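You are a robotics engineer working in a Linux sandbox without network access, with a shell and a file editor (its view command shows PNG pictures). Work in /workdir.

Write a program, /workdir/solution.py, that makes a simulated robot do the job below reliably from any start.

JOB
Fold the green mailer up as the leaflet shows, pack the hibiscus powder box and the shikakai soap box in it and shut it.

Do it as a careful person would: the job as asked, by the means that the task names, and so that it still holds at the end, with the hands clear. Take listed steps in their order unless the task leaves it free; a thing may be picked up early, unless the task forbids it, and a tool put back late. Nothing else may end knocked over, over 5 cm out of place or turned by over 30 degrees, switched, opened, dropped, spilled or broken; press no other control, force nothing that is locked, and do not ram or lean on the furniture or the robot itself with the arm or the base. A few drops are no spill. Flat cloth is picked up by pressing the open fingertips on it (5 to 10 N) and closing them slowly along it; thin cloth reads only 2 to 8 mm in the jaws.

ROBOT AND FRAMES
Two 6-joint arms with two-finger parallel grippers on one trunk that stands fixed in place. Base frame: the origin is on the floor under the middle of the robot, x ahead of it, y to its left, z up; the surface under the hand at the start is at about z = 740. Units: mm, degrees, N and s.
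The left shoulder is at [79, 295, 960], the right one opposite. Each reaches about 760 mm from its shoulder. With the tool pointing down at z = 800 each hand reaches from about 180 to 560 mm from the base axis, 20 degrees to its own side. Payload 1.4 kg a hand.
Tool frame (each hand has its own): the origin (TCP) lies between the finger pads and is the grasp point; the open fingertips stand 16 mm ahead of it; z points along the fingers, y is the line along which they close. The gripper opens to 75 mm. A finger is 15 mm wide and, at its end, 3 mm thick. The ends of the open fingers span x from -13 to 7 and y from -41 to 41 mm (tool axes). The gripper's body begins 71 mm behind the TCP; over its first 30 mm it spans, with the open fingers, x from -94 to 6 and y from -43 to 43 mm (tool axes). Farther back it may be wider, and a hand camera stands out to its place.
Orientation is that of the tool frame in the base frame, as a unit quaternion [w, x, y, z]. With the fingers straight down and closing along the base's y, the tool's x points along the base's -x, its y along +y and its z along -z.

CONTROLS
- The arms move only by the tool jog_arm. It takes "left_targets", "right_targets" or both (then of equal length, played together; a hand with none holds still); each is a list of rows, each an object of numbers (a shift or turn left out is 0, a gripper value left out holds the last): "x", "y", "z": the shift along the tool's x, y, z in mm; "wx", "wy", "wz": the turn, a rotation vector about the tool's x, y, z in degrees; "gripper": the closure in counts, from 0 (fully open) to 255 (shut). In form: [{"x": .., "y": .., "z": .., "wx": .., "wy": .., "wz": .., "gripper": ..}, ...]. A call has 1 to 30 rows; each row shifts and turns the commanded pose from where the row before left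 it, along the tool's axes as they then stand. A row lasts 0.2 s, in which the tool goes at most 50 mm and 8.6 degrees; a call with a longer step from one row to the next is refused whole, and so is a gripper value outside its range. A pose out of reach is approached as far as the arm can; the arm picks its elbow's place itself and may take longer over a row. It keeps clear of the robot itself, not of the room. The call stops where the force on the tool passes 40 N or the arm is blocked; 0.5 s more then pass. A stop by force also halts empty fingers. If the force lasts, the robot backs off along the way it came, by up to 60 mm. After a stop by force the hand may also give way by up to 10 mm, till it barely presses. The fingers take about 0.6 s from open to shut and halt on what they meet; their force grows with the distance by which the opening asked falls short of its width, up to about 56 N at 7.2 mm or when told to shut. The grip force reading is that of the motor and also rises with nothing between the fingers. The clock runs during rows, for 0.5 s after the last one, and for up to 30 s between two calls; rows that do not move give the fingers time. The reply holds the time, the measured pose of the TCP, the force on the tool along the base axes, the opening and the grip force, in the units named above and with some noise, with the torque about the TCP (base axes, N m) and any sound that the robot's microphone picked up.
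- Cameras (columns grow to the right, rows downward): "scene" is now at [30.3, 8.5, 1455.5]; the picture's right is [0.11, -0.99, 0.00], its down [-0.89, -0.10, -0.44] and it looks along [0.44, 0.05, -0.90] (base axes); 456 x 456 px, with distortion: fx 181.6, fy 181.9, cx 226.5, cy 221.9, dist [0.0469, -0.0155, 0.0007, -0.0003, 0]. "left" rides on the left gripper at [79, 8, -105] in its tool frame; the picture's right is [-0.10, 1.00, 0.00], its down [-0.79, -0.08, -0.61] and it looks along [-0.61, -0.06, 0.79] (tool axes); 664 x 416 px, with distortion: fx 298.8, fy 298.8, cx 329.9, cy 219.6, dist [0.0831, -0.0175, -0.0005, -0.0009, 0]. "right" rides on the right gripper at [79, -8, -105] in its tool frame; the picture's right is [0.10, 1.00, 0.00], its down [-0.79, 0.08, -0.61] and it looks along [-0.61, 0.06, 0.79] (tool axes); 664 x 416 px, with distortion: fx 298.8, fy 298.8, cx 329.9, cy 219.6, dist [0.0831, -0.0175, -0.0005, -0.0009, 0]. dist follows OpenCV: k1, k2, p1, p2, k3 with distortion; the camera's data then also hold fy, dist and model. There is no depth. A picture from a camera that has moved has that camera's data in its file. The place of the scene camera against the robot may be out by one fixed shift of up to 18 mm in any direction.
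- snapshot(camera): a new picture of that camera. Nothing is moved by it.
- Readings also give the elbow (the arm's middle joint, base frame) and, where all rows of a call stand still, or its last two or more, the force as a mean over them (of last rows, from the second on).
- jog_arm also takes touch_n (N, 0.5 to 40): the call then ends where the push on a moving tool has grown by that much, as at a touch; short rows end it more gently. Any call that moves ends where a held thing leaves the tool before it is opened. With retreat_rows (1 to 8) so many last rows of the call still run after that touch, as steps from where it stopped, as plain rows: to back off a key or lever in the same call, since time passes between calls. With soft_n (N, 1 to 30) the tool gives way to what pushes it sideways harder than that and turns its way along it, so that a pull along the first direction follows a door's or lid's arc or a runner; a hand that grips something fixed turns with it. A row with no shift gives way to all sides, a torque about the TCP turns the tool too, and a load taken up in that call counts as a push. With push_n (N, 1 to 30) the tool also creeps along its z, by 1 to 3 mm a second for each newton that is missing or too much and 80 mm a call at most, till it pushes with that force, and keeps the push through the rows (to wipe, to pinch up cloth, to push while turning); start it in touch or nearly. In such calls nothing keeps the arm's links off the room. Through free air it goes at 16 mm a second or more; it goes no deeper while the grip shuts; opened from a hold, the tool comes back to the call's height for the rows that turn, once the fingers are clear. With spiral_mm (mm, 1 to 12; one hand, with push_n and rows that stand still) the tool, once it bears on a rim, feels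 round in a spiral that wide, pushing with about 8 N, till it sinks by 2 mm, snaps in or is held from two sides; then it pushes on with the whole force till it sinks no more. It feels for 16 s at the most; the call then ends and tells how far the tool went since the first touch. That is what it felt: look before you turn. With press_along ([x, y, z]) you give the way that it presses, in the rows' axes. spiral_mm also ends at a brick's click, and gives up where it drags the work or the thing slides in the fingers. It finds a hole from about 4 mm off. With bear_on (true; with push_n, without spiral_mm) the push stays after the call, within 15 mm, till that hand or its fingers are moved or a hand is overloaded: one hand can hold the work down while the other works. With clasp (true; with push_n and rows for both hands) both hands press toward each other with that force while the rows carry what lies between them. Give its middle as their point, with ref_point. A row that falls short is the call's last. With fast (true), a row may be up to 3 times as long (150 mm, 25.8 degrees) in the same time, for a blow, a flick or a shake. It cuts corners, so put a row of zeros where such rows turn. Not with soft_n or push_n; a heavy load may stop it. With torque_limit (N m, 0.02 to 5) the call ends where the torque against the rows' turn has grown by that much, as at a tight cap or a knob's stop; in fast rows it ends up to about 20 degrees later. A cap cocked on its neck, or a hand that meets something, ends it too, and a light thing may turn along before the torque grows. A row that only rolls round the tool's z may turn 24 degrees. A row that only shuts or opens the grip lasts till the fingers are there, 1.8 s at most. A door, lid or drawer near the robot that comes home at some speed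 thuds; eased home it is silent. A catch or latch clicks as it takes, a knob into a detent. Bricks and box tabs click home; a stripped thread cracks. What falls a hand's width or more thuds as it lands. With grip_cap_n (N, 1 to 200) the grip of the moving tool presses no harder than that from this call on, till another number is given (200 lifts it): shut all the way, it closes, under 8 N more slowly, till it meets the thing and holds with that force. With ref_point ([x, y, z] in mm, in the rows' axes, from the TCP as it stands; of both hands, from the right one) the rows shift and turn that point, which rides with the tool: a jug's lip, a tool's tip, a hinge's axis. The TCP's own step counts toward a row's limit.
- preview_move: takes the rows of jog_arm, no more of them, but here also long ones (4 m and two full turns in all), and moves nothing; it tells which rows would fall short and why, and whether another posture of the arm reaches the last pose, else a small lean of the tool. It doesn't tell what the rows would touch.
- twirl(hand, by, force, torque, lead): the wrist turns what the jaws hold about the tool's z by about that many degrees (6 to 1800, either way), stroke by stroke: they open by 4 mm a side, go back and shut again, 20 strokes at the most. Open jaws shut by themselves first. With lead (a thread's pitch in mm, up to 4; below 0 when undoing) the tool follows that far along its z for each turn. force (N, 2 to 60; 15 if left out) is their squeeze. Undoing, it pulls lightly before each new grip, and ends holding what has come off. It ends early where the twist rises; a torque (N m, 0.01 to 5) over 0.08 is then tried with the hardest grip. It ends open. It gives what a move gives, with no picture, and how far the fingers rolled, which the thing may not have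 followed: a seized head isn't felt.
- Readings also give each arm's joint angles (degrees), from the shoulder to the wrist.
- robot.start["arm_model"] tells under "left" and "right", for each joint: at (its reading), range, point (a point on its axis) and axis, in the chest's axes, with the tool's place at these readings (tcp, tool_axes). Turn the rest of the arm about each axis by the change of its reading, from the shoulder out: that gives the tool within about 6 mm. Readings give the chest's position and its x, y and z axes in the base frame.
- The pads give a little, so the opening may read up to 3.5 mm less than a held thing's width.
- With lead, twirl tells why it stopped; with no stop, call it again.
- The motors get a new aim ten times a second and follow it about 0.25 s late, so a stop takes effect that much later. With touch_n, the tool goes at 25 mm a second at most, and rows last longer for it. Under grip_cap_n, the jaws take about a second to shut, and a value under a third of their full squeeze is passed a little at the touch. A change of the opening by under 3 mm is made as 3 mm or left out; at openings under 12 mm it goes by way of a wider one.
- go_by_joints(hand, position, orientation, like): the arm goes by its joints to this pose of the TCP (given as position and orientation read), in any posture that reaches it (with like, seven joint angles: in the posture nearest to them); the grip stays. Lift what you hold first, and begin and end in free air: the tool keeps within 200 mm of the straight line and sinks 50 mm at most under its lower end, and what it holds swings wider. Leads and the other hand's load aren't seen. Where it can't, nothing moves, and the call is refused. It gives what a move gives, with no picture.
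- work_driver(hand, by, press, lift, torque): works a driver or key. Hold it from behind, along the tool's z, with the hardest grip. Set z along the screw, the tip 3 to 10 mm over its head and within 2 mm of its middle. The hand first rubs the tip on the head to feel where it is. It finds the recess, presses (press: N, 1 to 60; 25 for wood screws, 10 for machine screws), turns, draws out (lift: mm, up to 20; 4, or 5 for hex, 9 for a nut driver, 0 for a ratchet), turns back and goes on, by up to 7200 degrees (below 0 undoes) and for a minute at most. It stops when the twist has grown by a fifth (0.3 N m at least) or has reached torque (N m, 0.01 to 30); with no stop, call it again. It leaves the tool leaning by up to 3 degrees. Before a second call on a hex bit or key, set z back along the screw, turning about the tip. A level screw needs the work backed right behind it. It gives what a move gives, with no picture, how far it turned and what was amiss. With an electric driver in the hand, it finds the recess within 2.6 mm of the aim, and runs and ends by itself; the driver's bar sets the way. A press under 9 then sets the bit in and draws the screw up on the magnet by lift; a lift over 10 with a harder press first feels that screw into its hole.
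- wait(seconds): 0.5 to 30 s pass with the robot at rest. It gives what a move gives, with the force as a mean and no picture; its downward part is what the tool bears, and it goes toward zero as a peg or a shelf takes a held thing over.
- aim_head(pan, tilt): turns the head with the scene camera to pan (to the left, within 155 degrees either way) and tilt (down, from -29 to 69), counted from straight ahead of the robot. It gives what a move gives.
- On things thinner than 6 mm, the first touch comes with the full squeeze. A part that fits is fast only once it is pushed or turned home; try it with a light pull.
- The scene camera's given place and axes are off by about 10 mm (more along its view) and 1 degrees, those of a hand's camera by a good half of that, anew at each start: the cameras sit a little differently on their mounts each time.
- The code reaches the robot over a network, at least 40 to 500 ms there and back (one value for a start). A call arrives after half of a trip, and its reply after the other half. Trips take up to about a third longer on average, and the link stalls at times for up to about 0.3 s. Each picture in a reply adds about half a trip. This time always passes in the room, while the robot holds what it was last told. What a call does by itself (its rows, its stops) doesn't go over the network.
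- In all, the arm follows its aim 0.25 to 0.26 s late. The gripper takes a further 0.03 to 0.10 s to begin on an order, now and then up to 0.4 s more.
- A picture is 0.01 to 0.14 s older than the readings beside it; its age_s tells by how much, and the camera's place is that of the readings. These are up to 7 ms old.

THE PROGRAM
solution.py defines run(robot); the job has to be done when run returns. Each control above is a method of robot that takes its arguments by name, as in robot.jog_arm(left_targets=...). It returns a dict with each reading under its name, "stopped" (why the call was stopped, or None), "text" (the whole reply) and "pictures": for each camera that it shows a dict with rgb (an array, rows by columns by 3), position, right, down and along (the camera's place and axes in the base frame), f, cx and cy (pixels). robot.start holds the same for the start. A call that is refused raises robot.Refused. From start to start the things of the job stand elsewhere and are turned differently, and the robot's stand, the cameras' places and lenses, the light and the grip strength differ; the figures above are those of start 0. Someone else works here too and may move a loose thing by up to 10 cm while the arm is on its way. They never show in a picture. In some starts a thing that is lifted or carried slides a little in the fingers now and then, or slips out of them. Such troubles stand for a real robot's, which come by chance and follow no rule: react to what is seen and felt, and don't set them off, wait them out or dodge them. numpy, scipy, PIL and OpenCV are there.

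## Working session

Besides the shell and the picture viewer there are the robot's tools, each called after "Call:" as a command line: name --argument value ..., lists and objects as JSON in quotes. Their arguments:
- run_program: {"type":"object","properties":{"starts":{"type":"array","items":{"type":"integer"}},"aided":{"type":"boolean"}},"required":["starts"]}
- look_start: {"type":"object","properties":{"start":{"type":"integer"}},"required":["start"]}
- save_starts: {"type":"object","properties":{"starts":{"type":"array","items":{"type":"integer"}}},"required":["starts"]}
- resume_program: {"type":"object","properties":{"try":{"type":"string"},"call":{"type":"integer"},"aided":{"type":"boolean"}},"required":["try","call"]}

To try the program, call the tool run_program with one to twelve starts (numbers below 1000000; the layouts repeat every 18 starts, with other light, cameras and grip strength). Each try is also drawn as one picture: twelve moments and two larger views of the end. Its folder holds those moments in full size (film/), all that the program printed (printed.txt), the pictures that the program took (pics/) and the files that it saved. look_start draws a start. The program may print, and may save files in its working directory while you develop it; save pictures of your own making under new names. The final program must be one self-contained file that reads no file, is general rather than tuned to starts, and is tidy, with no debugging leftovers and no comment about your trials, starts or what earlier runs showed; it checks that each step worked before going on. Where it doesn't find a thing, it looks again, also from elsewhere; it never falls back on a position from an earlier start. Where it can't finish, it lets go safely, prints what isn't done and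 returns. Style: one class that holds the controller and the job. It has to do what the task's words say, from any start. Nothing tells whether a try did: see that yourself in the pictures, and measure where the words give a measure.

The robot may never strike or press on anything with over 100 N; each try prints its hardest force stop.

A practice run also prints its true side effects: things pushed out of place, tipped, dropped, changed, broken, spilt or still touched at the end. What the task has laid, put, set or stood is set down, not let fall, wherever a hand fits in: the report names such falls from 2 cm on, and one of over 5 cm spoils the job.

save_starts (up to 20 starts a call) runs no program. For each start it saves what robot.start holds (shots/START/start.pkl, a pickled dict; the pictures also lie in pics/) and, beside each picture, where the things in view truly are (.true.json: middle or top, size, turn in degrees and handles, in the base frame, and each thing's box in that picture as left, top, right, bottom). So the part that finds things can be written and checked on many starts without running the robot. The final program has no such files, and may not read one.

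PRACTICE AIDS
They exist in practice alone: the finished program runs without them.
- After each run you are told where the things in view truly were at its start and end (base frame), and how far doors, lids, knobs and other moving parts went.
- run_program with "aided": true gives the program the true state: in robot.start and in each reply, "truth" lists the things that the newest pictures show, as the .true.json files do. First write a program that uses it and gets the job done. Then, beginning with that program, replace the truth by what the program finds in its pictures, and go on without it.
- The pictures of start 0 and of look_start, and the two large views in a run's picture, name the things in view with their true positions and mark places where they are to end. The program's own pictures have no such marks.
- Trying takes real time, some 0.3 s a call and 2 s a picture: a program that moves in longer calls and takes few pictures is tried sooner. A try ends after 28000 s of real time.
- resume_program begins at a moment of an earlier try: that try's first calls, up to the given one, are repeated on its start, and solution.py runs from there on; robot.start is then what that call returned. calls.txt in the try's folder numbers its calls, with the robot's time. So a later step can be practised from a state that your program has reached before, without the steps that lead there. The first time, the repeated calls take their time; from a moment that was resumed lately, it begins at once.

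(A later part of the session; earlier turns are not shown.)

```bash
cd /workdir; cat src/b_vision.py
```

```text
# ----------------------------------------------------------------------------------- vision

# A picture without distortion. red and yellow are log(R/G) and log(G/B) less those of the table's
# wood, which makes them independent of light (its log) and colour cast; hidden marks the robot's parts.
View = namedtuple('View', 'axes place focal centre wood red yellow light hidden')
Edges = namedtuple('Edges', 'panel point normal pixel expected')
Fit = namedtuple('Fit', 'share pose angles views edges')
USUAL_WOOD, GREEN, GREEN_BELOW = np.array([0.22, 0.33]), np.array([-0.62, -0.01]), -0.42
BOXES = {'hibiscus powder box': np.array([90, 52, 19.0]), 'shikakai soap box': np.array([78, 48, 19.0])}


def make_view(picture, axes, place, arms, wood):
    """arms: the ball centres of each arm; wood: its colour, unless the card in sight tells better."""
    focal, centre = np.array([picture['f'], picture['fy']]), np.array([picture['cx'], picture['cy']])
    matrix = np.array([[focal[0], 0, centre[0]], [0, focal[1], centre[1]], [0, 0, 1]])
    height, width = picture['rgb'].shape[:2]
    maps = cv2.initUndistortRectifyMap(matrix, np.array(picture['dist'], float), None, matrix,
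                                       (width, height), cv2.CV_32FC1)
    image = cv2.remap(picture['rgb'], *maps, cv2.INTER_CUBIC, borderMode=cv2.BORDER_REPLICATE)
    image = cv2.GaussianBlur(image.astype(np.float32), (0, 0), 0.6) + 4
    colour = np.log(image[..., :2] / image[..., 1:])
    card = cv2.erode(np.uint8(np.all(abs(colour - wood - GREEN) < 0.2, -1)), np.ones((5, 5))) > 0
    if card.sum() > 1000:
        wood = np.median(colour[card], 0) - GREEN
    hidden = np.uint8((maps[0] < 1) | (maps[0] > width - 2) | (maps[1] < 1) | (maps[1] > height - 2))
    view = View(axes, place, focal, centre, wood, *cv2.split(colour - np.float32(wood)), np.log(image.sum(-1)), hidden)
    for balls in arms:
        draw_arm(view, balls)
    return view


def draw_arm(view, balls):
    """Marks what an arm hides: its parts are the hulls of runs of its balls."""
    depth = (balls - view.place) @ view.axes[:, 2]
    ring = np.stack(cos_sin(np.arange(0, 360, 30)), -1)
    radii = view.focal[0] * (RADII + 3) / np.maximum(depth, 1)
    rims = project(view, balls)[:, None] + ring * radii[:, None, None]
    for first, last in ((0, 6), (6, 10), (10, 16), (16, 19), (19, 23), (24, 37), (37, 50)):
        ahead = rims[first:last][depth[first:last] > RADII[first:last] + 15]
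        if len(ahead):
            cv2.fillConvexPoly(view.hidden, cv2.convexHull(np.int32(ahead.reshape(-1, 2))), 1)


def project(view, points):
    local = (points - view.place) @ view.axes
    return local[..., :2] / np.maximum(local[..., 2:], 1) * view.focal + view.centre


def sight_lines(view, pixels):
    flat = (pixels - view.centre) / view.focal
    return np.concatenate([flat, np.ones_like(flat[..., :1])], -1) @ view.axes.T


def at_pixels(image, pixels, outside):
    """The nearest pixels' values."""
    u, v = np.moveaxis(np.round(pixels).astype(int), -1, 0)
    inside = (u >= 0) & (u < image.shape[1]) & (v >= 0) & (v < image.shape[0])
    return np.where(inside, image[v * inside, u * inside], outside)


def is_green(view):
    return (view.red < GREEN_BELOW) & (view.yellow > -0.2)


def is_wood(view):
    return (abs(view.red) < 0.08) & (abs(view.yellow) < 0.11)


def card_score(view):
    return (1.0 * is_green(view) - 0.7 * is_wood(view)) * (view.hidden == 0)


def over_wood(view):
    """red and yellow less what is left of them on the bare table in this very picture."""
    bare = (abs(view.red) < 0.15) & (abs(view.yellow) < 0.15)
    return [tint - (np.median(tint[bare]) if bare.sum() > 500 else 0) for tint in (view.red, view.yellow)]


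def first_panel(origin, directions, frames):
    """Number of the first panel that each line of sight meets, or -1."""
    nearest, number = np.full(directions.shape[:-1], np.inf), np.full(directions.shape[:-1], -1)
    for index, (rotation, shift) in enumerate(frames.values()):
        start, along = (origin - shift) @ rotation, directions @ rotation
        reach = (np.sign(start[2]) * CARD / 2 - start[2]) / (along[..., 2] + 1e-9)
        hit = (reach > 0) & (reach < nearest) & (panel_at(start + reach[..., None] * along) == index)
        nearest, number = np.where(hit, reach, nearest), np.where(hit, index, number)
    return number


def search_pose(views, pose, angles, reach, turn):
    """The pose near a guess at which the mailer's silhouette covers most green and least wood."""
    points = face_points(angles)
    scores = [card_score(view) for view in views]
    for step in (20, 7, 2.5):
        shifts = np.arange(-(reach // step), reach // step + 1) * step
        turns = np.arange(-(turn * 2.5 // step), turn * 2.5 // step + 1) * step / 2.5
        poses = pose + np.stack(np.meshgrid(shifts, shifts, turns), -1).reshape(-1, 3)
        total = np.zeros(len(poses))
        for view, score in zip(views, scores):
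            scale = view.focal[0] / norm(view.place - on_table(pose)[1])
            score = cv2.GaussianBlur(score, (0, 0), max(0.3 * step * scale, 0.5))
            for part in np.array_split(np.arange(len(poses)), len(poses) // 2000 + 1):
                pixels = project(view, placed(points, poses[part]))
                tiles = np.clip((pixels - pixels[:, :1]) // (20 * scale) + 32, 0, 63).astype(int) @ [1, 64]
                tiles += 64 * 64 * np.arange(len(part))[:, None]
                total[part] += (at_pixels(score, pixels, 0) / np.bincount(tiles.ravel())[tiles]).sum(1)
        pose, reach, turn = poses[np.argmax(total)], 1.3 * step, 0.52 * step
    return pose


def find_edges(view, frames, reach, chosen=slice(None)):
    """Looks for the mailer's edges within reach (pixels) of where the frames put them.

    Against the room an edge is a step from green; against more card only a cut edge shows, as a
    brown line. Gives those found, and how many were expected.
    """
    panel, place, outward = EDGE_PANEL[chosen], EDGE_PLACE[chosen], EDGE_NORMAL[chosen]
    rotations, origins = stacked(frames, panel)
    middle, outward, face = turned(rotations, place) + origins, turned(rotations, outward), rotations[..., 2]
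    facing = ((view.place - middle) * face).sum(-1)
    rim = middle + face * np.sign(facing)[:, None] * CARD / 2
    pixel = project(view, rim)
    normal = unit(project(view, rim + np.cross(outward, face)) - pixel) @ [[0, -1], [1, 0]]
    normal *= np.sign(((project(view, rim + outward) - pixel) * normal).sum(-1))[:, None]
    cut_width = ((project(view, 2 * middle - rim) - pixel) * normal).sum(-1)
    probes = pixel + normal * np.array([-2.5 + 0 * facing, np.maximum(cut_width, 0) + 3])[..., None]
    inside, outside = first_panel(view.place, sight_lines(view, probes), frames)
    line = (outside >= 0) & EDGE_CUT[chosen] & (cut_width > 0.7)
    usable = ((inside == panel) & ((outside < 0) | line) & ((rim - view.place) @ view.axes[:, 2] > 60)
              & (at_pixels(view.hidden, probes, 1).sum(0) == 0))
    panel, place, pixel, normal, line, cut_width, facing = (
        a[usable] for a in (panel, place, pixel, normal, line, cut_width, facing))
    pixel = pixel + normal * (line * cut_width / 2)[:, None]
    offsets = np.arange(-reach - 4, reach + 4.1, 0.5)
    path = pixel[:, None] + normal[:, None] * offsets[:, None]
    red = map_coordinates(view.red, [path[..., 1], path[..., 0]], order=1, mode='nearest')
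    before, here, after = red[:, 2:-14], red[:, 8:-8], red[:, 14:-2]
    step = (np.minimum(after, -0.1) - before) * (before < GREEN_BELOW - 0.06) * (after > GREEN_BELOW + 0.06)
    ridge = (here - np.maximum(red[:, :-16], red[:, 16:])) * (red[:, :-16] < GREEN_BELOW)
    sharp = red[:, 10:-6] - red[:, 6:-10]
    strength = np.where(line[:, None], ridge, np.where(step > 0.2, sharp, 0))
    best = np.argmax(strength * (1 - 0.4 * abs(offsets[8:-8]) / reach), 1)
    rows = np.arange(len(best))
    window = red[rows[:, None], best[:, None] + np.arange(4, 13)]
    low, high = window.min(1, keepdims=True), window.max(1, keepdims=True)
    level = (window - low) / (high - low + 1e-6)
    fine = np.where(line, (level**2 @ np.arange(-2, 2.1, 0.5)) / ((level**2).sum(1) + 1e-6),
                    0.5 * (4.5 - level.sum(1)))
    found = pixel + normal * (offsets[best + 8] + fine)[:, None]
    seen = (strength[rows, best] > 0.09) & (at_pixels(view.hidden, found + 3 * normal, 1) == 0)
    point = place + Z * (~line * np.sign(facing) * CARD / 2)[:, None]
    return Edges(panel[seen], point[seen], normal[seen], found[seen], len(seen))


def edge_errors(view, frames, edges):
    rotations, origins = stacked(frames, edges.panel)
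    return ((project(view, turned(rotations, edges.point) + origins) - edges.pixel) * edges.normal).sum(-1)


def nudged(view, error):
    """The view with its camera shifted and turned a little."""
    return view._replace(place=view.place + error[:3], axes=from_vector(error[3:]) @ view.axes)


def search_turn(view, pose):
    """The view with its camera turned so that the flat blank covers most green and least wood."""
    rays, turn = placed(face_points({}), pose) - view.place, np.zeros(3)
    for step, count in ((3, 3), (1, 2)):
        turns = turn + step * np.array(list(product(range(-count, count + 1), repeat=3)))
        pixels = project(view, view.place + rays @ from_vector(turns))
        score = cv2.GaussianBlur(card_score(view), (0, 0), 1.5 * step)
        turn = turns[np.argmax(at_pixels(score, pixels, 0) @ norm(rays)**-2)]
    return nudged(view, np.r_[0, 0, 0, turn])


def carried_by(name):
    """A panel and all that hang on it."""
    names = [name]
    for other in FOLDS:
        if PANELS[other].parent in names:
            names.append(other)
    return names


def covered_green(view, frames):
    """The area (square mm) of green that the mailer covers in a view, less that of anything else."""
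    mask = np.zeros(view.red.shape, np.uint8)
    for name, (rotation, origin) in frames.items():
        outline = PANELS[name].outline @ rotation[:, :2].T + origin
        if np.all((outline - view.place) @ view.axes[:, 2] > 20):
            cv2.fillPoly(mask, [np.int32(project(view, outline) * 8)], 1, shift=3)
    red = view.red[::3, ::3][(mask > view.hidden)[::3, ::3]]
    pixel = 3 * norm(frames['base'][1] - view.place) / view.focal[0]
    return (np.sum(red < GREEN_BELOW) - np.sum(red > GREEN_BELOW + 0.1)) * pixel**2


def scan_folds(views, pose, angles, names, candidates):
    """The angles of a chain of folds that explain the pictures best; they are kept unless clearly beaten."""
    chosen = np.isin(EDGE_PANEL, [list(PANELS).index(name) for name in carried_by(names[0])])
    candidates = np.r_[[[angles[name] for name in names]], candidates]
    scores = -0.08 * norm(candidates - candidates[0])
    scores[0] += 4
    for i, candidate in enumerate(candidates):
        frames = placed_frames(pose, {**angles, **dict(zip(names, candidate))})
        for view in views:
            edges = find_edges(view, frames, 3, chosen)
            support = np.exp(-np.square(edge_errors(view, frames, edges) / 2.5)).sum()
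            scores[i] += support - 0.3 * edges.expected + covered_green(view, frames) / 120
    return {**angles, **dict(zip(names, candidates[np.argmax(scores)]))}


def fit_mailer(views, doubts, pose, angles, spreads, reaches=(9, 5, 3, 2)):
    """Fits pose and folds to the edges in several views.

    doubts: how far each camera may be off (mm, degrees); spreads: how far each free fold may be.
    The fit's share is the part of the expected edges that was found.
    """
    free = list(spreads)
    scale = np.r_[15, 15, 6, list(spreads.values()), np.repeat(doubts, 3)]
    first_view = 3 + len(free)

    def state(x):
        x = x * scale
        folds = {**angles, **{name: angles[name] + change for name, change in zip(free, x[3:])}}
        return pose + x[:3], folds, [nudged(v, e) for v, e in zip(views, x[first_view:].reshape(-1, 6))]

    def errors(x):
        where, folds, cameras = state(x)
        frames = placed_frames(where, folds)
        return np.concatenate([edge_errors(v, frames, e) for v, e in zip(cameras, edges)])

    x = np.zeros(len(scale))
    for reach in reaches:
        where, folds, cameras = state(x)
        edges = [find_edges(view, placed_frames(where, folds), reach) for view in cameras]
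        error = errors(x)
        slope = np.stack([(errors(x + 0.02 * e) - error) / 0.02 for e in np.eye(len(x))], -1)
        change = np.zeros(len(x))
        for tolerance in np.geomspace(reach, max(0.7, reach / 4), 5):
            weight = 0.7 / (1 + np.square((error + slope @ change) / tolerance))**2
            weight /= max(1, tolerance**2)
            change = -np.linalg.solve(slope.T @ (slope * weight[:, None]) + np.eye(len(x)),
                                      slope.T @ (weight * error) + x)
        x = x + change
    where, folds, cameras = state(x)
    frames = placed_frames(where, folds)
    close = [abs(edge_errors(view, frames, e)) < 1.5 for view, e in zip(cameras, edges)]
    edges = [Edges(*(a[keep] for a in e[:4]), e.expected) for e, keep in zip(edges, close)]
    share = sum(len(e.panel) for e in edges) / (sum(e.expected for e in edges) + 10)
    return Fit(share, where, folds, cameras, edges)


FINGER_END = np.array([5.5, 38.6, 16.0])


def find_fingertips(view, hand):
    """The open fingertips that a hand's camera sees against the green card: (tool point, pixel)."""
    camera, tips = view._replace(axes=CAMERA_AXES[hand], place=CAMERA_PLACE[hand]), []
    for side in (1, -1):
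        end, root = project(camera, np.array([FINGER_END, [-8, 43, -30]]) * [1, side, 1])
        corner = np.int32(end) - [70, 45]
        red = cv2.resize(view.red[corner[1]:corner[1] + 150, corner[0]:corner[0] + 140], None, fx=4, fy=4)
        u, v = np.clip(np.int32(root - corner) * 4, 25, [534, 574])
        grey = np.median(red[v - 24:v + 25, u - 24:u + 25])
        finger = np.uint8((red > (grey - 0.64) / 2) & (red < grey / 2))
        finger = cv2.morphologyEx(finger, cv2.MORPH_OPEN, cv2.getStructuringElement(cv2.MORPH_ELLIPSE, (15, 15)))
        labels = cv2.connectedComponents(finger)[1]
        cells = np.argwhere(labels == labels[v, u])[:, ::-1]
        along = unit(end - root)
        height = cells @ along
        top = cells[height > height.max() - 8].mean(0)
        top += along * (height.max() - top @ along)
        around = np.int32(top + 28 * np.array([along @ spin(Z, a)[:2, :2] for a in range(-90, 91, 15)]))
        if (labels[v, u] and 110 < np.sum(height > height.max() - 60) / 16 < 260
                and np.all(at_pixels(red, around, 0) < GREEN_BELOW - 0.08)):
            tips.append((FINGER_END * [1, side, 1], (top - 1.5) / 4 + corner))
    return tips


def box_corners(name, pose):
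    yaw, centre = on_table(pose)
    signs = np.array([(x, y, z) for x in (-0.5, 0.5) for y in (-0.5, 0.5) for z in (0, 1)])
    return (signs * BOXES[name]) @ yaw.T + centre


def find_box(view, name, allowed):
    """A box's pose from the hull of its colour, and the hull's misfit in mm; None if not in sight.

    allowed tells of points on the table whether the box can be there.
    """
    red, yellow = over_wood(view)
    mask = (red > 0.13) & (yellow < -0.3 if name.startswith('hibiscus') else yellow > -0.08)
    mask = cv2.morphologyEx(np.uint8(mask), cv2.MORPH_CLOSE, np.ones((3, 3)))
    mask = cv2.morphologyEx(mask, cv2.MORPH_OPEN, np.ones((2, 2)) if view.focal[0] < 250 else np.ones((3, 3)))
    directions = np.stack(cos_sin(np.arange(0, 360, 6)))
    fits = []
    for contour in cv2.findContours(mask, cv2.RETR_EXTERNAL, cv2.CHAIN_APPROX_NONE)[0]:
        pixels = contour[:, 0].astype(float)
        ray = sight_lines(view, pixels.mean(0))
        depth = (TABLE + 10 - view.place[2]) / min(ray[2], -0.05)
        middle, size = view.place + depth * ray, depth / view.focal[0]
        inside = cv2.fillConvexPoly(np.zeros_like(mask), cv2.convexHull(contour), 1) > 0
        if not (1800 < inside.sum() * size**2 < 17000 and np.percentile(red[inside], 70) > 0.19 and allowed(middle)):
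            continue
        extent = (pixels @ directions).max(0)

        def misfit(x):
            return ((project(view, box_corners(name, x[:3])) @ directions).max(0) + x[3] - extent) * size

        fit = min((least_squares(misfit, np.r_[middle[:2], yaw, 0], loss='soft_l1', max_nfev=15,
                                 bounds=([-np.inf] * 3 + [-1.5], [np.inf] * 3 + [0.7]))
                   for yaw in (0, 60, 120)), key=lambda result: result.cost)
        fits.append((np.sqrt(np.mean(fit.fun**2)), *fit.x[:3]))
    return (np.array(min(fits)[1:]), min(fits)[0]) if fits else None


def solve_arm_errors(errors, pose, sightings, fingertips):
    """Both arms' errors and the flat blank's pose, from its edges and the fingertips in pictures.

    sightings: (hand, joint readings, view, edges); fingertips: (hand, view, tool point, pixel).
    Also gives each sighting's median misfit in pixels.
    """
    gravity = [gravity_torques(hand, q) for hand, q, _, _ in sightings]

    def state(x):
        return pose + x[:3] * [20, 20, 3], {hand: ERROR_MEAN + ERROR_SPREAD * part
                                            for hand, part in zip(SIDE, x[3:].reshape(2, -1))}

    def edge_misfits(x):
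        where, arms = state(x)
        frames, misfits = placed_frames(where, {}), []
        for (hand, q, view, edges), torques in zip(sightings, gravity):
            axes, place = camera_pose(hand, arms[hand], q, torques)
            misfits.append(edge_errors(view._replace(axes=axes, place=place), frames, edges))
        return misfits

    def misfits(x):
        mounts = {hand: camera_mount(hand, arm) for hand, arm in state(x)[1].items()}
        tips = [2 * (project(view._replace(axes=mounts[hand][0], place=mounts[hand][1]), point) - pixel)
                for hand, view, point, pixel in fingertips]
        return np.concatenate([x] + tips + [e * np.sqrt(12 / len(e)) for e in edge_misfits(x)])

    start = np.concatenate([np.zeros(3)] + [(errors[hand] - ERROR_MEAN) / ERROR_SPREAD for hand in SIDE])
    x = least_squares(misfits, start, loss='soft_l1', f_scale=2, max_nfev=15).x
    return *state(x), [np.median(abs(e)) for e in edge_misfits(x)]


# ------------------------------------------------------------------------------------- room

CELL, MAP_CORNER = 5.0, np.array([-200.0, -900.0])
MAP_POINTS = np.dstack([np.mgrid[-200:1100:CELL, -900:700:CELL].transpose(1, 2, 0), np.full((260, 320), TABLE)])
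# Maps of distances: to whatever stands on the table, to the room's bounds, in from the table's edge.
Room = namedtuple('Room', 'things bounds support')


def on_map(field, points):
    cells = np.clip(np.round((points[..., :2] - MAP_CORNER) / CELL), 0, np.array(field.shape) - 1)
    return field[cells[..., 0].astype(int), cells[..., 1].astype(int)]


def depth_inside(mask):
    """Distance of each cell from the mask's border; negative outside."""
    return CELL * (distance_transform_edt(mask) - distance_transform_edt(~mask))


def hull_of(mask):
    corners = cv2.convexHull(np.int32(np.argwhere(mask)[:, ::-1]))
    return cv2.fillConvexPoly(np.zeros(mask.shape, np.uint8), corners, 1) > 0


def discs(points, radii):
    """A mask on the map with a disc round each point."""
    mask = np.zeros(MAP_POINTS.shape[:2], np.uint8)
    for cell, radius in zip((points[:, :2] - MAP_CORNER) / CELL, np.broadcast_to(radii, len(points))):
        cv2.circle(mask, (round(cell[1]), round(cell[0])), round(radius / CELL), 1, -1)
    return mask > 0


def map_room(scene, close_views, mailer, boxes):
    """Free is the table's top round the mailer where it shows bare, and the air from there to the robot.

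    The floor may have the table's hue, so its edge is taken where the brightness steps.
    """
    def bare(view, farthest):
        colour = is_wood(view) | is_green(view) | (view.red > 0.075)
        near = (norm(MAP_POINTS - view.place) < farthest) & ((MAP_POINTS - view.place) @ view.axes[:, 2] > 50)
        return near & at_pixels(colour & (view.hidden == 0), project(view, MAP_POINTS), False)

    def patch(mask, cuts=False):
        mask = (cv2.morphologyEx(np.uint8(mask), cv2.MORPH_CLOSE, np.ones((3, 3))) > cuts) | known
        labels = cv2.connectedComponents(cv2.morphologyEx(mask, cv2.MORPH_OPEN, np.ones((9, 9))))[1]
        return cv2.morphologyEx(np.uint8(labels == on_map(labels, mailer)), cv2.MORPH_CLOSE, np.ones((9, 9))) > 0

    known = np.uint8(discs(np.array([mailer, *boxes]), 45))
    seen = bare(scene, 2000)
    rims = cv2.morphologyEx(cv2.medianBlur(scene.light, 3), cv2.MORPH_GRADIENT, np.ones((3, 3))) > 0.14
    rims &= cv2.dilate(np.uint8(is_green(scene) | (scene.red > 0.2)), np.ones((9, 9))) == 0
    top = hull_of(patch(seen, at_pixels(rims, project(scene, MAP_POINTS), False))
                  | (depth_inside(hull_of(patch(seen))) > 35))
    free = patch(np.any([seen] + [bare(view, 2 * (view.place[2] - TABLE)) for view in close_views], 0))
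    robot = np.all(abs(MAP_POINTS[..., :2]) <= TRUNK_OUTLINE, -1)
    bounds = hull_of(top | free | robot)
    before = hull_of(top | robot) & ~top
    open_air = cv2.morphologyEx(np.uint8(free | before), cv2.MORPH_CLOSE, np.ones((7, 7))) > 0
    return Room(depth_inside(open_air), depth_inside(bounds), depth_inside(top))
```

```bash
cd /workdir; cat src/d_looking.py
```

```text
    # -------------------------------------------------------------------------------- looking

    def view(self, camera):
        picture = self.robot.snapshot(camera=camera)['pictures'][camera]
        arms = [self.balls(hand, self.joints(hand), self.reading[hand + '_opening']) for hand in SIDE]
        if camera == 'scene':
            given = nearest_rotation(np.transpose([picture[key] for key in ('right', 'down', 'along')]))
            axes, place = self.scene_camera or (given, np.array(picture['position'], float))
        else:
            axes, place = camera_pose(camera, self.errors[camera], self.joints(camera))
        view = make_view(picture, axes, place, arms, self.wood.get(camera, USUAL_WOOD))
        self.wood[camera] = view.wood
        return view

    def viewpoints(self, hand, points, heights, opening, screens=None):
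        """Free postures from which the hand's camera sees the points; screens are panels that may hide them.

        Gives the postures, the cameras' axes and places, and the share of the points in sight.
        """
        count, middle = 4000, points.mean(0)
        leans = self.random.uniform([-40, -45, 0], [40, 10, 0], (count, 3))
        tools = from_vector(leans) @ spin(Z, self.random.uniform(-120, 120, count)) @ DOWN
        tcps = self.random.uniform([-260, -260, heights[0]], [160, 260, heights[1]], (count, 3))
        q, margin = readings_for(hand, self.errors[hand], tcps + np.r_[middle[:2], TABLE], tools)
        q = q[margin > 10]
        axes, places = camera_pose(hand, self.errors[hand], q)
        local = (points - places[:, None]) @ axes
        right, down = np.moveaxis(local[..., :2] / np.maximum(local[..., 2:], 1), -1, 0)
        free = (down < -0.2) | (abs(right) > 0.1 + opening / 250 + 0.8 * (down + 0.2))
        free &= (abs(right) < 0.95) & (down > -0.64) & (down < 0.55) & (local[..., 2] > 130)
        if screens:
            free &= np.transpose([first_panel(point, places - point, screens) < 0 for point in points])
        share = np.mean(free, 1)**(3 if screens else 1)
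        best = np.argsort(-share)[:250]
        best = best[self.clearance(hand, q[best], opening) > 28]
        self.require(len(best) > 0, 'there is no place to look from')
        return q[best], axes[best], places[best], share[best]

    def close_view(self, hand, points, earlier=(), heights=(90, 300), screens=None):
        """A picture of the points from near by, from another side than the earlier views.

        The lid is not looked at edge on, as its cut edge has the colour of the table. Once it is
        down it is looked at from behind, for only then does its free edge stand out against the table.
        """
        q, _, places, share = self.viewpoints(hand, points, heights, 0, screens)
        sight = places - points.mean(0)
        merit = share / np.sqrt(norm(sight)) * np.minimum(1, unit(sight)[:, 2] / 0.7)
        rotation, origin = placed_frames(self.pose, self.angles)['lid']
        merit *= np.minimum(1, 0.6 + 2 * abs(unit(places - rotation @ (190 * Y) - origin) @ rotation[:, 2]))
        if self.angles['lid'] > TUCKED:
            merit *= np.exp(8 * np.minimum(unit(sight) @ spin(Z, self.pose[2])[:, 1], 0.4))
        for view in earlier:
            merit *= np.minimum(1, 0.3 + norm(unit(sight) - unit(view.place - points.mean(0))))
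        merit *= 1 - 0.001 * abs(q - self.joints(hand)).max(1)
        self.travel(hand, q[np.argmax(merit)], 0)
        return self.view(hand)

    def card_points(self):
        return placed(card_samples(self.angles), self.pose)

    def roughly(self, scene, reach=120, turn=40):
        """The mailer's fit as the scene camera shows it."""
        starts = self.pose, search_pose([scene], self.pose, self.angles, reach, turn)
        return max((fit_mailer([scene], [(0.1, 0.01)], start, self.angles, {}, (3, 2, 2)) for start in starts),
                   key=lambda fit: fit.share)

    def mailer_moved(self):
        scene = self.view('scene')
        stayed = fit_mailer([scene], [(0.1, 0.01)], self.pose, self.angles, {}, (2, 2))
        if stayed.share > 0.6:
            return False
        found = self.roughly(scene)
        return pose_gap(found.pose, self.pose) > 15 and found.share > stayed.share + 0.15

    @staticmethod
    def loose_folds(angles):
        """The folds that are not shut in by a standing side."""
        return [name for name in FOLDS if name[:-1] not in ('top', 'inner', 'back ear', 'front ear')
                or angles['outer' + name[-1]] < STANDING]

    def read_folds(self, views, pose):
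        """Fits the mailer to the views, trying each fold that is being worked on through its whole range."""
        doubts = [(1, 0.2)] * len(views)

        def fitted(pose, angles, reaches):
            spreads = {name: 4 for name in self.loose_folds(angles) if angles[name] != 0}
            return fit_mailer(views, doubts, pose, angles, spreads, reaches)

        fit = fitted(pose, self.angles, (9, 5, 3))
        angles = fit.angles
        for side in 'RL':
            if 'outer' + side in self.moving and angles['outer' + side] > 10:
                angles = scan_folds(fit.views, fit.pose, angles, ['outer' + side, 'top' + side, 'inner' + side], SIDE_SHAPES)
        for name in [name for name in self.loose_folds(angles) if name in self.moving]:
            least = -12 if 'ear' in name or 'wing' in name else 0
            angles = scan_folds(fit.views, fit.pose, angles, [name], np.arange(least, 125, 4.0)[:, None])
        return fitted(fit.pose, angles, (5, 3, 2))

    def look(self, *hands):
        """Measures the mailer's pose and folds with the cameras of free hands."""
        if self.script is not None:
            return
        hands, views = (hands or tuple(SIDE)) * 2, []
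        for attempt in range(3):
            for hand in hands[:2]:
                views.append(self.close_view(hand, self.card_points(), views))
            starts = [self.pose, search_pose(views[-2:], self.pose, self.angles, 40, 16)]
            if pose_gap(*starts) < 6:
                starts.pop()
            fit = max((self.read_folds(views[-3:], start) for start in starts), key=lambda fit: fit.share)
            if fit.share > 0.62 - 0.1 * attempt:
                self.pose, self.angles = fit.pose, fit.angles
                return
            if not self.holding:
                self.rest(*SIDE)
                self.pose = self.roughly(self.view('scene'), 160, 70).pose
        raise Setback('the mailer cannot be made out')

    def on_the_table(self, point):
        return self.room is None or on_map(self.room.support, point) > -30

    def in_mailer(self, point):
        return np.all(abs((point - on_table(self.pose)[1]) @ spin(Z, self.pose[2]))[:2] < [72, 38])

    def spot_boxes(self, scene):
        """Notes where the scene camera shows the boxes that were not yet packed."""
        for name in sorted(set(BOXES) - self.packed):
            found = find_box(scene, name, self.on_the_table)
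            if found and len(self.clicked) == 2 and self.in_mailer(on_table(found[0])[1]):
                self.packed.add(name)
            elif found and found[1] < 5:
                self.boxes[name] = found[0]

    def glance(self):
        """A quick look from above at the mailer and the boxes."""
        scene = self.view('scene')
        self.pose = self.roughly(scene).pose
        self.spot_boxes(scene)

    def locate_box(self, name):
        """Measures a box's pose with a hand's camera, searching for it if it is not where it was."""
        views, screens = [], placed_frames(self.pose, self.angles)
        for attempt, searching in enumerate((False, False, False, True, True, False, False)):
            if attempt or name not in self.boxes:
                self.rest(*SIDE)
                self.spot_boxes(self.view('scene'))
                self.require(name not in self.packed, f'the {name} already lies in the mailer')
            if searching or name not in self.boxes:
                hand, heights = list(SIDE)[attempt % 2], (200, 320)
                points = MAP_POINTS[::12, ::12][self.room.support[::12, ::12] > 0]
                points = points[norm(points - ARM_BASE[hand]) < 750]
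            else:
                hand, heights = 'left' if self.boxes[name][1] > 0 else 'right', (70, 240)
                hand = OTHER[hand] if attempt in (2, 6) and abs(self.boxes[name][1]) < 250 else hand
                points = box_corners(name, self.boxes[name])
                points += 0.3 * (points - points.mean(0)) * [1, 1, 0]
            views.append(self.close_view(hand, points, views, heights, screens))
            found = find_box(views[-1], name, self.on_the_table)
            if found and found[1] < (8 if searching or name not in self.boxes else 2.5):
                self.boxes[name] = found[0]
                if found[1] < 2.5:
                    return
        if name in self.boxes:
            self.slide_aside(6 * np.maximum(300 - norm((POSES - self.boxes[name])[..., :2]), 0))
        raise Setback(f'the {name} cannot be found')

    def survey(self):
        """Finds the blank, the boxes and the free room from above, with the arms drawn in."""
        for hand in SIDE:
            chain = forward(hand, np.linspace(self.joints(hand), REST, 16))
            self.play(hand, [(tcp, tool, FULL_OPENING) for tcp, tool in zip(chain.tcp, chain.tool)])
        for pan, tilt in ((0, 60), (-30, 55), (30, 55)):
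            self.call('aim_head', pan=pan, tilt=tilt)
            scene = self.view('scene')
            self.pose = np.array([390.0, -100, 0])
            fit = self.roughly(scene, 220, 180)
            if fit.share > 0.3:
                self.pose = fit.pose
                self.spot_boxes(scene)
                self.room = map_room(scene, [], self.pose, self.boxes.values())
                return scene
        raise Setback('the flat mailer is not in sight')

    def sight_blank(self, hand, count, taken):
        """Pictures of the flat blank and the fingertips from postures that differ much."""
        q, axes, places, share = self.viewpoints(hand, self.card_points(), (55, 130), FULL_OPENING)
        tips = CAMERA_AXES[hand].T @ (FINGER_END * [[1, 1, 1], [1, -1, 1]] - CAMERA_PLACE[hand]).T
        sight = np.swapaxes(axes @ tips, 1, 2)
        behind = places[:, None] + sight * (TABLE - places[:, None, 2:]) / np.minimum(sight[..., 2:], -1)
        card = depth_inside(panel_at((MAP_POINTS - on_table(self.pose)[1]) @ spin(Z, self.pose[2])) >= 0)
        on_card = np.mean(on_map(card, behind) > 35, 1)
        weights, chosen = np.array([2, 2, 1, 1, 1, 0.6]), []
        for i in range(count):
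            apart = cdist(q * weights, np.array([REST, *taken, *chosen]) * weights).min(1)
            chosen.append(q[np.argmax(apart * np.minimum(share, 0.6)**2 * (1 + on_card * (10 if taken else i % 2 * 3)))])
        sightings, fingertips = [], []
        for posture in sorted(chosen, key=lambda posture: posture[5]):
            self.travel(hand, posture, FULL_OPENING)
            view = self.view(hand)
            starts = (search_turn(view, self.pose), self.pose), (view, search_pose([view], self.pose, {}, 60, 12))
            fit = max((fit_mailer([seen], [(12, 3)], pose, self.angles, {}, (20, 12, 6, 4, 3, 2))
                       for seen, pose in starts), key=lambda fit: fit.share)
            fingertips += [(hand, view, *tip) for tip in find_fingertips(view, hand)]
            if fit.share > 0.6 and len(fit.edges[0].panel) > 50:
                sightings.append((hand, self.joints(hand), view, fit.edges[0]))
        self.rest(hand)
        return sightings, fingertips

    def calibrate(self):
        """Learns how arms and cameras differ from their readings, with the flat blank as the pattern."""
        sightings, fingertips = [], []
        for _ in range(4):
            scene = self.view('scene')
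            before = self.roughly(scene).pose
            for hand in SIDE:
                taken = [q for seen_by, q, _, _ in sightings if seen_by == hand]
                if len(taken) < 6 or sum(tip[0] == hand for tip in fingertips) < 3:
                    more, tips = self.sight_blank(hand, max(8 - len(taken), 4), taken)
                    sightings, fingertips = sightings + more, fingertips + tips
            scene = self.view('scene')
            after = self.roughly(scene).pose
            if pose_gap(after, before) > 6:
                self.pose, sightings = after, []
                continue
            for _ in range(2):
                pose, errors, misfits = solve_arm_errors(self.errors, self.pose, sightings, fingertips)
                sightings = [sighting for sighting, misfit in zip(sightings, misfits) if misfit < 1.5]
                if len(sightings) == len(misfits):
                    break
            if all(sum(s[0] == hand for s in sightings) >= 6 and sum(t[0] == hand for t in fingertips) >= 3
                   for hand in SIDE):
                self.pose, self.errors = pose, errors
                self.align_scene(scene, after, sightings)
                return
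        raise Setback('the cameras could not be calibrated')

    def align_scene(self, scene, apparent, sightings):
        """Corrects the scene camera so that it agrees with the hands, and maps the room again."""
        for doubt in ((0.1, 0.01), (10, 0.7)):
            fit = fit_mailer([scene], [doubt], apparent, self.angles, {}, (3, 2, 2))
            turn, apparent = spin(Z, self.pose[2] - fit.pose[2]), self.pose
            place = turn @ (fit.views[0].place - on_table(fit.pose)[1]) + on_table(self.pose)[1]
            scene = scene._replace(axes=turn @ fit.views[0].axes, place=place)
        self.scene_camera = scene.axes, scene.place
        self.spot_boxes(scene)
        views = [view._replace(**dict(zip(('axes', 'place'), camera_pose(hand, self.errors[hand], q))))
                 for hand, q, view, _ in sightings]
        self.room = map_room(scene, views, self.pose, self.boxes.values())
```

```bash
cd /workdir; time python3 dev/cast.py 2>&1 | tail -60; cat dev/off.py
```

```text
scene 118
 pct [[-0.12 -0.07 -0.02  0.04  0.25]
 [-0.12 -0.06 -0.01  0.05  0.13]
 [-0.02 -0.    0.02  0.03  0.05]
 [-0.03 -0.02  0.    0.01  0.02]
 [43.7  49.45 60.73 78.2  90.96]]
 worst [[120.     0.25   0.13  -0.    -0.01  65.67]
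 [249.    -0.12  -0.02   0.03  -0.01  56.11]
 [251.    -0.03  -0.12   0.02   0.01  69.29]
 [271.    -0.1   -0.04   0.05  -0.01  43.71]
 [278.    -0.09  -0.1    0.03   0.    57.29]
 [  8.     0.02   0.1    0.03  -0.01  50.68]]
left 99
 pct [[ -0.12  -0.07  -0.01   0.04   0.08]
 [ -0.09  -0.06  -0.01   0.05   0.06]
 [ -0.07  -0.05   0.01   0.02   0.03]
 [ -0.09  -0.09   0.     0.02   0.03]
 [ 70.93  74.63  98.13 125.42 146.72]]
 worst [[269.    -0.12  -0.05   0.02   0.01 109.04]
 [262.    -0.04  -0.09   0.01   0.    96.32]
 [251.    -0.04  -0.09   0.02   0.01 118.73]
 [  8.     0.08   0.06  -0.     0.02  99.65]
 [214.    -0.05  -0.08   0.     0.01  84.31]
 [277.    -0.03  -0.07  -0.02  -0.06  78.76]]
right 118
 pct [[ -0.09  -0.07  -0.02   0.02   0.09]
 [ -0.08  -0.06  -0.01   0.04   0.06]
 [ -0.03  -0.01   0.     0.01   0.03]
 [ -0.02  -0.01   0.     0.01   0.02]
 [ 58.8   73.62  93.12 117.08 128.34]]
 worst [[216.     0.09   0.05  -0.03  -0.01 120.86]
 [248.    -0.09  -0.04   0.01  -0.    76.63]
 [256.    -0.09  -0.08   0.01   0.   106.96]
 [213.    -0.08  -0.04   0.02   0.01  92.22]
 [238.    -0.05  -0.08   0.01   0.01  89.54]
 [ 11.    -0.02  -0.08   0.    -0.   105.15]]
"""offline job object from a saved state"""
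import glob,pickle,time,sys
exec(''.join(open(f).read() for f in sorted(glob.glob('/workdir/src/[a-f]_*.py'))))
np.set_printoptions(precision=1,suppress=True,linewidth=220)
class Fake:
    class Refused(Exception): pass
    def __init__(s):
        s.start={'text':'','stopped':None}
        for h in SIDE:
            c=forward(h,REST); s.start.update({h+'_position':c.tcp,h+'_orientation':np.roll(Rotation.from_matrix(c.tool).as_quat(),1),h+'_opening':0,h+'_gripper_force':0})
def job(path):
    j=MailerJob(Fake()); d=pickle.load(open(path,'rb')); j.__dict__.update({k:d[k] for k in('errors','pose','angles','boxes','packed','scene_camera')}); j.room=Room(*d['room']); return j
def explain(j,script,pose,rigid=ARM_BALLS,thr=8):
    poses=np.array([pose],float); yaw,centre=on_table(poses); resting={h:j.balls(h,REST[None],0) for h in SIDE}; arms=dict(resting); worst={}
    for i,m in enumerate(script):
        if m.tcp is None: arms[m.hand]=resting[m.hand]; continue
        q,margin,cmd=j.postures(m,poses); chain=forward(m.hand,q)._replace(tcp=centre+yaw@m.tcp,tool=yaw@m.tool); balls=arms[m.hand]=arm_balls(chain,m.opening)
        own=(balls[:,:rigid]-centre[:,None])@yaw; card=panel_cuboids(panel_frames(m.angles))
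        apart=norm(balls[:,:BULKY_BALLS,None]-arms[OTHER[m.hand]][:,None,:BULKY_BALLS])-RADII[:BULKY_BALLS]-RADII[:BULKY_BALLS,None]
        jn=np.minimum(q-LIMITS[:,0],LIMITS[:,1]-q)[0].argmin()+1
        v={f'joint{jn}':margin[0],'cmd':joint_margin(cmd)[0]+5,'room':j.room_gap(balls,RADII)[0],'trunk':(cuboid_gap(balls,TRUNK)-RADII).min(),'card':(cuboid_gap(own,card)-RADII[:rigid]).min(),'table':(own[...,2]-RADII[:rigid]).min(),'arms':min(apart[:,:ARM_BALLS].min(),apart[...,:ARM_BALLS].min()),'cardlee':j.card_leeway(m.angles,poses)[0]}
        if m.place[2]<6: v['support']=on_map(j.room.support,centre+yaw@m.place)[0]
        for k,a in v.items():
            if a<worst.get(k,(thr*(1 if k[0]=='j' or k in('cmd','cardlee') else 3),))[0]: worst[k]=(round(a),i,m.hand[0],m.place.round().astype(int).tolist())
    return worst
real	0m11.321s
user	0m10.757s
sys	0m1.662s
```

```bash
cd /workdir; cat dev/ed.py; cat dev/bx.py; cat dev/devwrap.py; ls runs/097* | head -30
```

```text
def sub(p,a,b,n=1):
    p='/workdir/'+p; s=open(p).read(); assert s.count(a)>=1,('missing',p,a[:60]); assert n==0 or s.count(a)==n,('count',s.count(a),a[:60]); open(p,'w').write(s.replace(a,b))
def between(p,a,b,new):
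    p='/workdir/'+p; s=open(p).read(); i=s.index(a); j=s.index(b,i+1) if b else len(s); open(p,'w').write(s[:i]+new+s[j:])
A,B,C,D,E,F=['src/'+n+'.py' for n in 'a_geometry b_vision c_control d_looking e_placing f_folding'.split()]; W='dev/devwrap.py'
exec(open('/workdir/dev/off.py').read())
def load_view(p,wood=None):
    d=pickle.load(open(p,'rb')); cam=d['cam']; pic=d['pic']; r=d['read']
    def meas(h):
        w,x,y,z=r[h+'_orientation']; return np.array(r[h+'_position'],float),Rotation.from_quat([x,y,z,w]).as_matrix()
    qs={h:inverse(h,*meas(h))[0] for h in SIDE}
    arms=[]
    for h in SIDE:
        tcp,tool=true_pose(h,d['x'][h],qs[h]); arms.append(arm_balls(forward(h,qs[h])._replace(tcp=tcp,tool=tool),r[h+'_opening']))
    if cam=='scene':
        given=nearest_rotation(np.transpose([pic[k] for k in('right','down','along')])); axes,place=d['scene'] or (given,np.array(pic['position'],float))
    else: axes,place=camera_pose(cam,d['x'][cam],qs[cam])
    return d,make_view(pic,axes,place,arms,USUAL_WOOD if wood is None else wood)
def undist(d):
    p=d['pic']; m=np.array([[p['f'],0,p['cx']],[0,p['fy'],p['cy']],[0,0,1]]); return cv2.undistort(p['rgb'],m,np.array(p['dist'],float))


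# ======================= development wrapper (not part of the program) =======================
import pickle, time, os, traceback, re
np.set_printoptions(precision=1, suppress=True, linewidth=220)
TN={'front wall':'front','back wall':'back','lid':'lid','tuck flap':'tuck'}
for _a,_b in (('right','R'),('left','L')):
    TN.update({_a+' outer wall':'outer'+_b,_a+' wall top':'top'+_b,_a+' inner wall':'inner'+_b,_a+' back ear':'back ear'+_b,_a+' front ear':'front ear'+_b,_a+' lid wing':'wing'+_b})
def sh(n): return n.replace('back ear','be').replace('front ear','fe').replace('outer','o').replace('inner','i').replace('top','t').replace('wing','w')
def fm(v,d=0): return ','.join(f'%.{d}f'%a for a in v)
class Spy:
    def __init__(s,robot,job): s.r=robot; s.job=job; s.Refused=robot.Refused; s.start=robot.start
    def __getattr__(s,name):
        def f(**kw):
            r=getattr(s.r,name)(**kw); j=s.job; j.calls+=1; j.take_truth(r)
            odd=[l for l in r['text'].splitlines() if not re.match(r'(time|left_|right_|chest|head pan|left joints|right joints|heard: click|stops so far)',l)]
            if odd and name!='snapshot': j.log('TEXT',' | '.join(odd)[:400])
            if name=='snapshot': j.last_pic=(kw['camera'],r['pictures'][kw['camera']])
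            return r
        return f
class Dev(MailerJob):
    def __init__(s,robot):
        s.calls=0; s.tang={}; s.tpose=None; s.tbox={}; s.shown={}; s.t0=time.time(); s.npic=0
        MailerJob.__init__(s,Spy(robot,s))
    def log(s,*a): open('trace.txt','a').write(' '.join(map(str,(s.calls,*a)))+'\n')
    def take_truth(s,r):
        piv={}
        for t in r.get('truth') or []:
            n=TN.get(t['name'][13:])
            if n: s.tang[n]=t['now']; piv[n]=t['pivot']
            if t['name'].endswith(' box'): s.tbox[t['name']]=np.array([*t['centre'],t['yaw'],t.get('tilt',0)])
            if t['name']=='green mailer': s.tpose=np.array([*t['centre'][:2],t['yaw']]); s.tlift=(t['centre'][2]-741,t['tilt'])
    def off(s):
        if s.tpose is None or s.pose is None: return ''
        d=s.tpose-s.pose; return 'mv'+fm([*(spin(Z,-s.pose[2])@[*d[:2],0])[:2]*[s.flip,1],wrap(d[2])*s.flip],1)+(' lift%.0f,%.0f'%s.tlift if max(s.tlift)>1 else '')
    def play(s,hand,rows,cap=None):
        try: MailerJob.play(s,hand,rows,cap)
        finally:
            if rows and s.pose is not None:
                ch={n:round(a) for n,a in s.tang.items() if abs(a-s.shown.get(n,0))>1.5}; s.shown.update({n:s.tang[n] for n in ch}); r=s.reading; o=f'{hand[0]} n{len(rows)}'
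                if hand in s.goal and norm(s.reached(hand)-s.goal[hand].place)<40: o+=f" g{fm(s.goal[hand].place)} e{fm(s.reached(hand)-s.goal[hand].place)} F{fm(spin(Z,-s.pose[2])@r[hand+'_wrist_force']*[s.flip,1,1])} op{r[hand+'_opening']:.1f}/{r[hand+'_gripper_force']:.0f}"
                else: o+=' fly '+fm(r[hand+'_position'])+' e%.0f'%norm(s.measured(hand)[0]-s.aim[hand][0])
                s.log(o,s.off(),' '.join(f'{sh(n)}={a}' for n,a in s.mirrored(ch).items()),'CLICK'*('heard: click' in r['text']),r['stopped'] or '')
    def view(s,camera):
        v=MailerJob.view(s,camera); os.makedirs('v',exist_ok=True)
        pickle.dump(dict(cam=camera,pic=s.last_pic[1],read={k:a for k,a in s.reading.items() if k!='pictures'},x=s.errors,scene=s.scene_camera,pose=s.pose,angles=s.angles,tpose=s.tpose,tang=dict(s.tang),tbox=dict(s.tbox),locked=set(s.clicked)),open(f'v/{s.calls:04d}.pkl','wb')); return v
    def read_folds(s,views,pose):
        f=MailerJob.read_folds(s,views,pose); s.share=max(f.share,s.share); return f
    def look(s,*hands):
        if s.script is not None: return
        t=time.time(); s.share=0; MailerJob.look(s,*hands)
        s.log('LOOK %.2f %.0fs'%(s.share,time.time()-t),fm(s.pose),s.off(),' '.join(f'{sh(n)}={a:.0f}'+(f'/{s.tang[n]:.0f}' if n in s.tang and abs(s.tang[n]-a)>2 else '') for n,a in s.angles.items() if abs(a)>2 or abs(s.tang.get(n,0))>2))
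    def locate_box(s,name):
        MailerJob.locate_box(s,name); s.log('BOX',name[:4],fm(s.boxes[name]),'true',fm(s.tbox.get(name,[])))
    def save(s,name):
        d={k:v for k,v in s.__dict__.items() if k not in('robot','reading','last_pic')}; d['room']=tuple(s.room) if s.room else None; d['goal']={}
        pickle.dump(d,open(f'state_{s.calls}.pkl','wb')); s.log('SAVE',name,'t%.0f real%.0f'%(s.reading['time'],time.time()-s.t0))
    def load_state(s,run,call):
        s.__dict__.update(pickle.load(open(f'/workdir/runs/{run}/state_{call}.pkl','rb'))); s.moving=FOLDS; s.room=Room(*s.room); s.t0=time.time(); s.clicked=s.__dict__.pop('locked',s.clicked)
    def prepare(s,stage):
        t=time.time(); v=MailerJob.prepare(s,stage); sc=s.rehearse(v)[0]
        s.log('PREP',stage.title[4:18],fm(s.pose),v.flip,v.worker,'leeway %.0f'%s.leeway(sc,s.pose[None])[0],'%.0fs'%(time.time()-t)); s.save('prepared'); return v
    def course(s,cost,toll):
        tc,path=MailerJob.course(s,cost,toll); s.log('COURSE',fm(path[0]),'->',fm(path[-1]),'cost %.0f togo %.0f'%(at_poses(cost,path[-1:])[0],at_poses(tc,path[:1])[0])); return tc,path
    def attempt(s,stage):
        if s.RESUME and s.FIRST:
            if s.FIRST not in stage.title: return
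            s.FIRST=None
        if not stage.done(): s.save(stage.title)
        if s.STOP and s.STOP in stage.title: raise Setback('dev stop')
        MailerJob.attempt(s,stage)
    def call(s,control,**kw):
        try: MailerJob.call(s,control,**kw)
        except Setback as e: s.log('SETBACK',e); raise
    def require(s,c,trouble):
        if s.script is None and not c: s.log('SETBACK',trouble)
        MailerJob.require(s,c,trouble)
    def dwell(s,seconds):
        MailerJob.dwell(s,seconds)
        if s.script is None and s.RESUME and seconds>=20: s.robot.snapshot(camera='scene'); s.log('DWELL',*[f'{sh(n)}={a:.1f}' for n,a in s.mirrored(s.tang).items() if n in('back','lid','tuck','front')])
    def glance(s): MailerJob.glance(s); s.log('GLANCE',fm(s.pose),s.off())
    def begin(s):
        if s.RESUME:
            s.load_state(*s.RESUME[:2])
            if len(s.RESUME)>2:
                s.calls=s.RESUME[2]; s.aim={h:s.measured(h) for h in SIDE}; s.take_truth(s.reading); s.pose=s.tpose.copy(); s.angles={**s.angles,**s.tang}; s.recover(); s.glance(); s.look()
            return s.stages(min((1,-1),key=s.swing_cost) if s.angles['back']<30 else 1)
        st=MailerJob.begin(s); s.log('CAL',fm(s.pose),s.off(),*[fm(e,1) for e in s.errors.values()]); return st
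    RESUME=None; STOP=None; FIRST=None
def _logged(n):
    def f(s,*a,**k):
        if s.script is None: s.log('>',n,*[x if isinstance(x,str) else fm(x) for x in a if isinstance(x,str) or isinstance(x,np.ndarray) and x.shape==(3,) and n in('put','pick')])
        return getattr(MailerJob,n)(s,*a,**k)
    return f
for _n in 'pry take_edge hold_down hold_front push_ear nudge_back crease_side roll_side seat_side crease_flap squeeze_flap carry drag park put pick draw_box slide_aside lift_wing recover'.split(): setattr(Dev,_n,_logged(_n))
def main(robot,table={},stop=None):
    t=robot.start['time']; Dev.RESUME=None; Dev.STOP=stop
    if t>0: Dev.RESUME,Dev.FIRST,Dev.STOP=table[min(table,key=lambda k:abs(k-t))]
    s=Dev(robot)
    try: s.do()
    except Exception: s.log(traceback.format_exc()); print('CRASH',traceback.format_exc()[-300:])
    s.log('END real%.0f'%(time.time()-s.t0))
runs/097_start116:
calls.txt
film
film.png
pics
printed.txt
solution.py
state_218.pkl
state_258.pkl
state_274.pkl
state_295.pkl
state_323.pkl
state_376.pkl
state_40.pkl
state_415.pkl
state_431.pkl
state_471.pkl
state_487.pkl
state_523.pkl
state_539.pkl
state_616.pkl
state_632.pkl
state_702.pkl
state_718.pkl
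state_771.pkl
state_772.pkl
state_803.pkl
state_819.pkl
state_867.pkl
state_882.pkl
```

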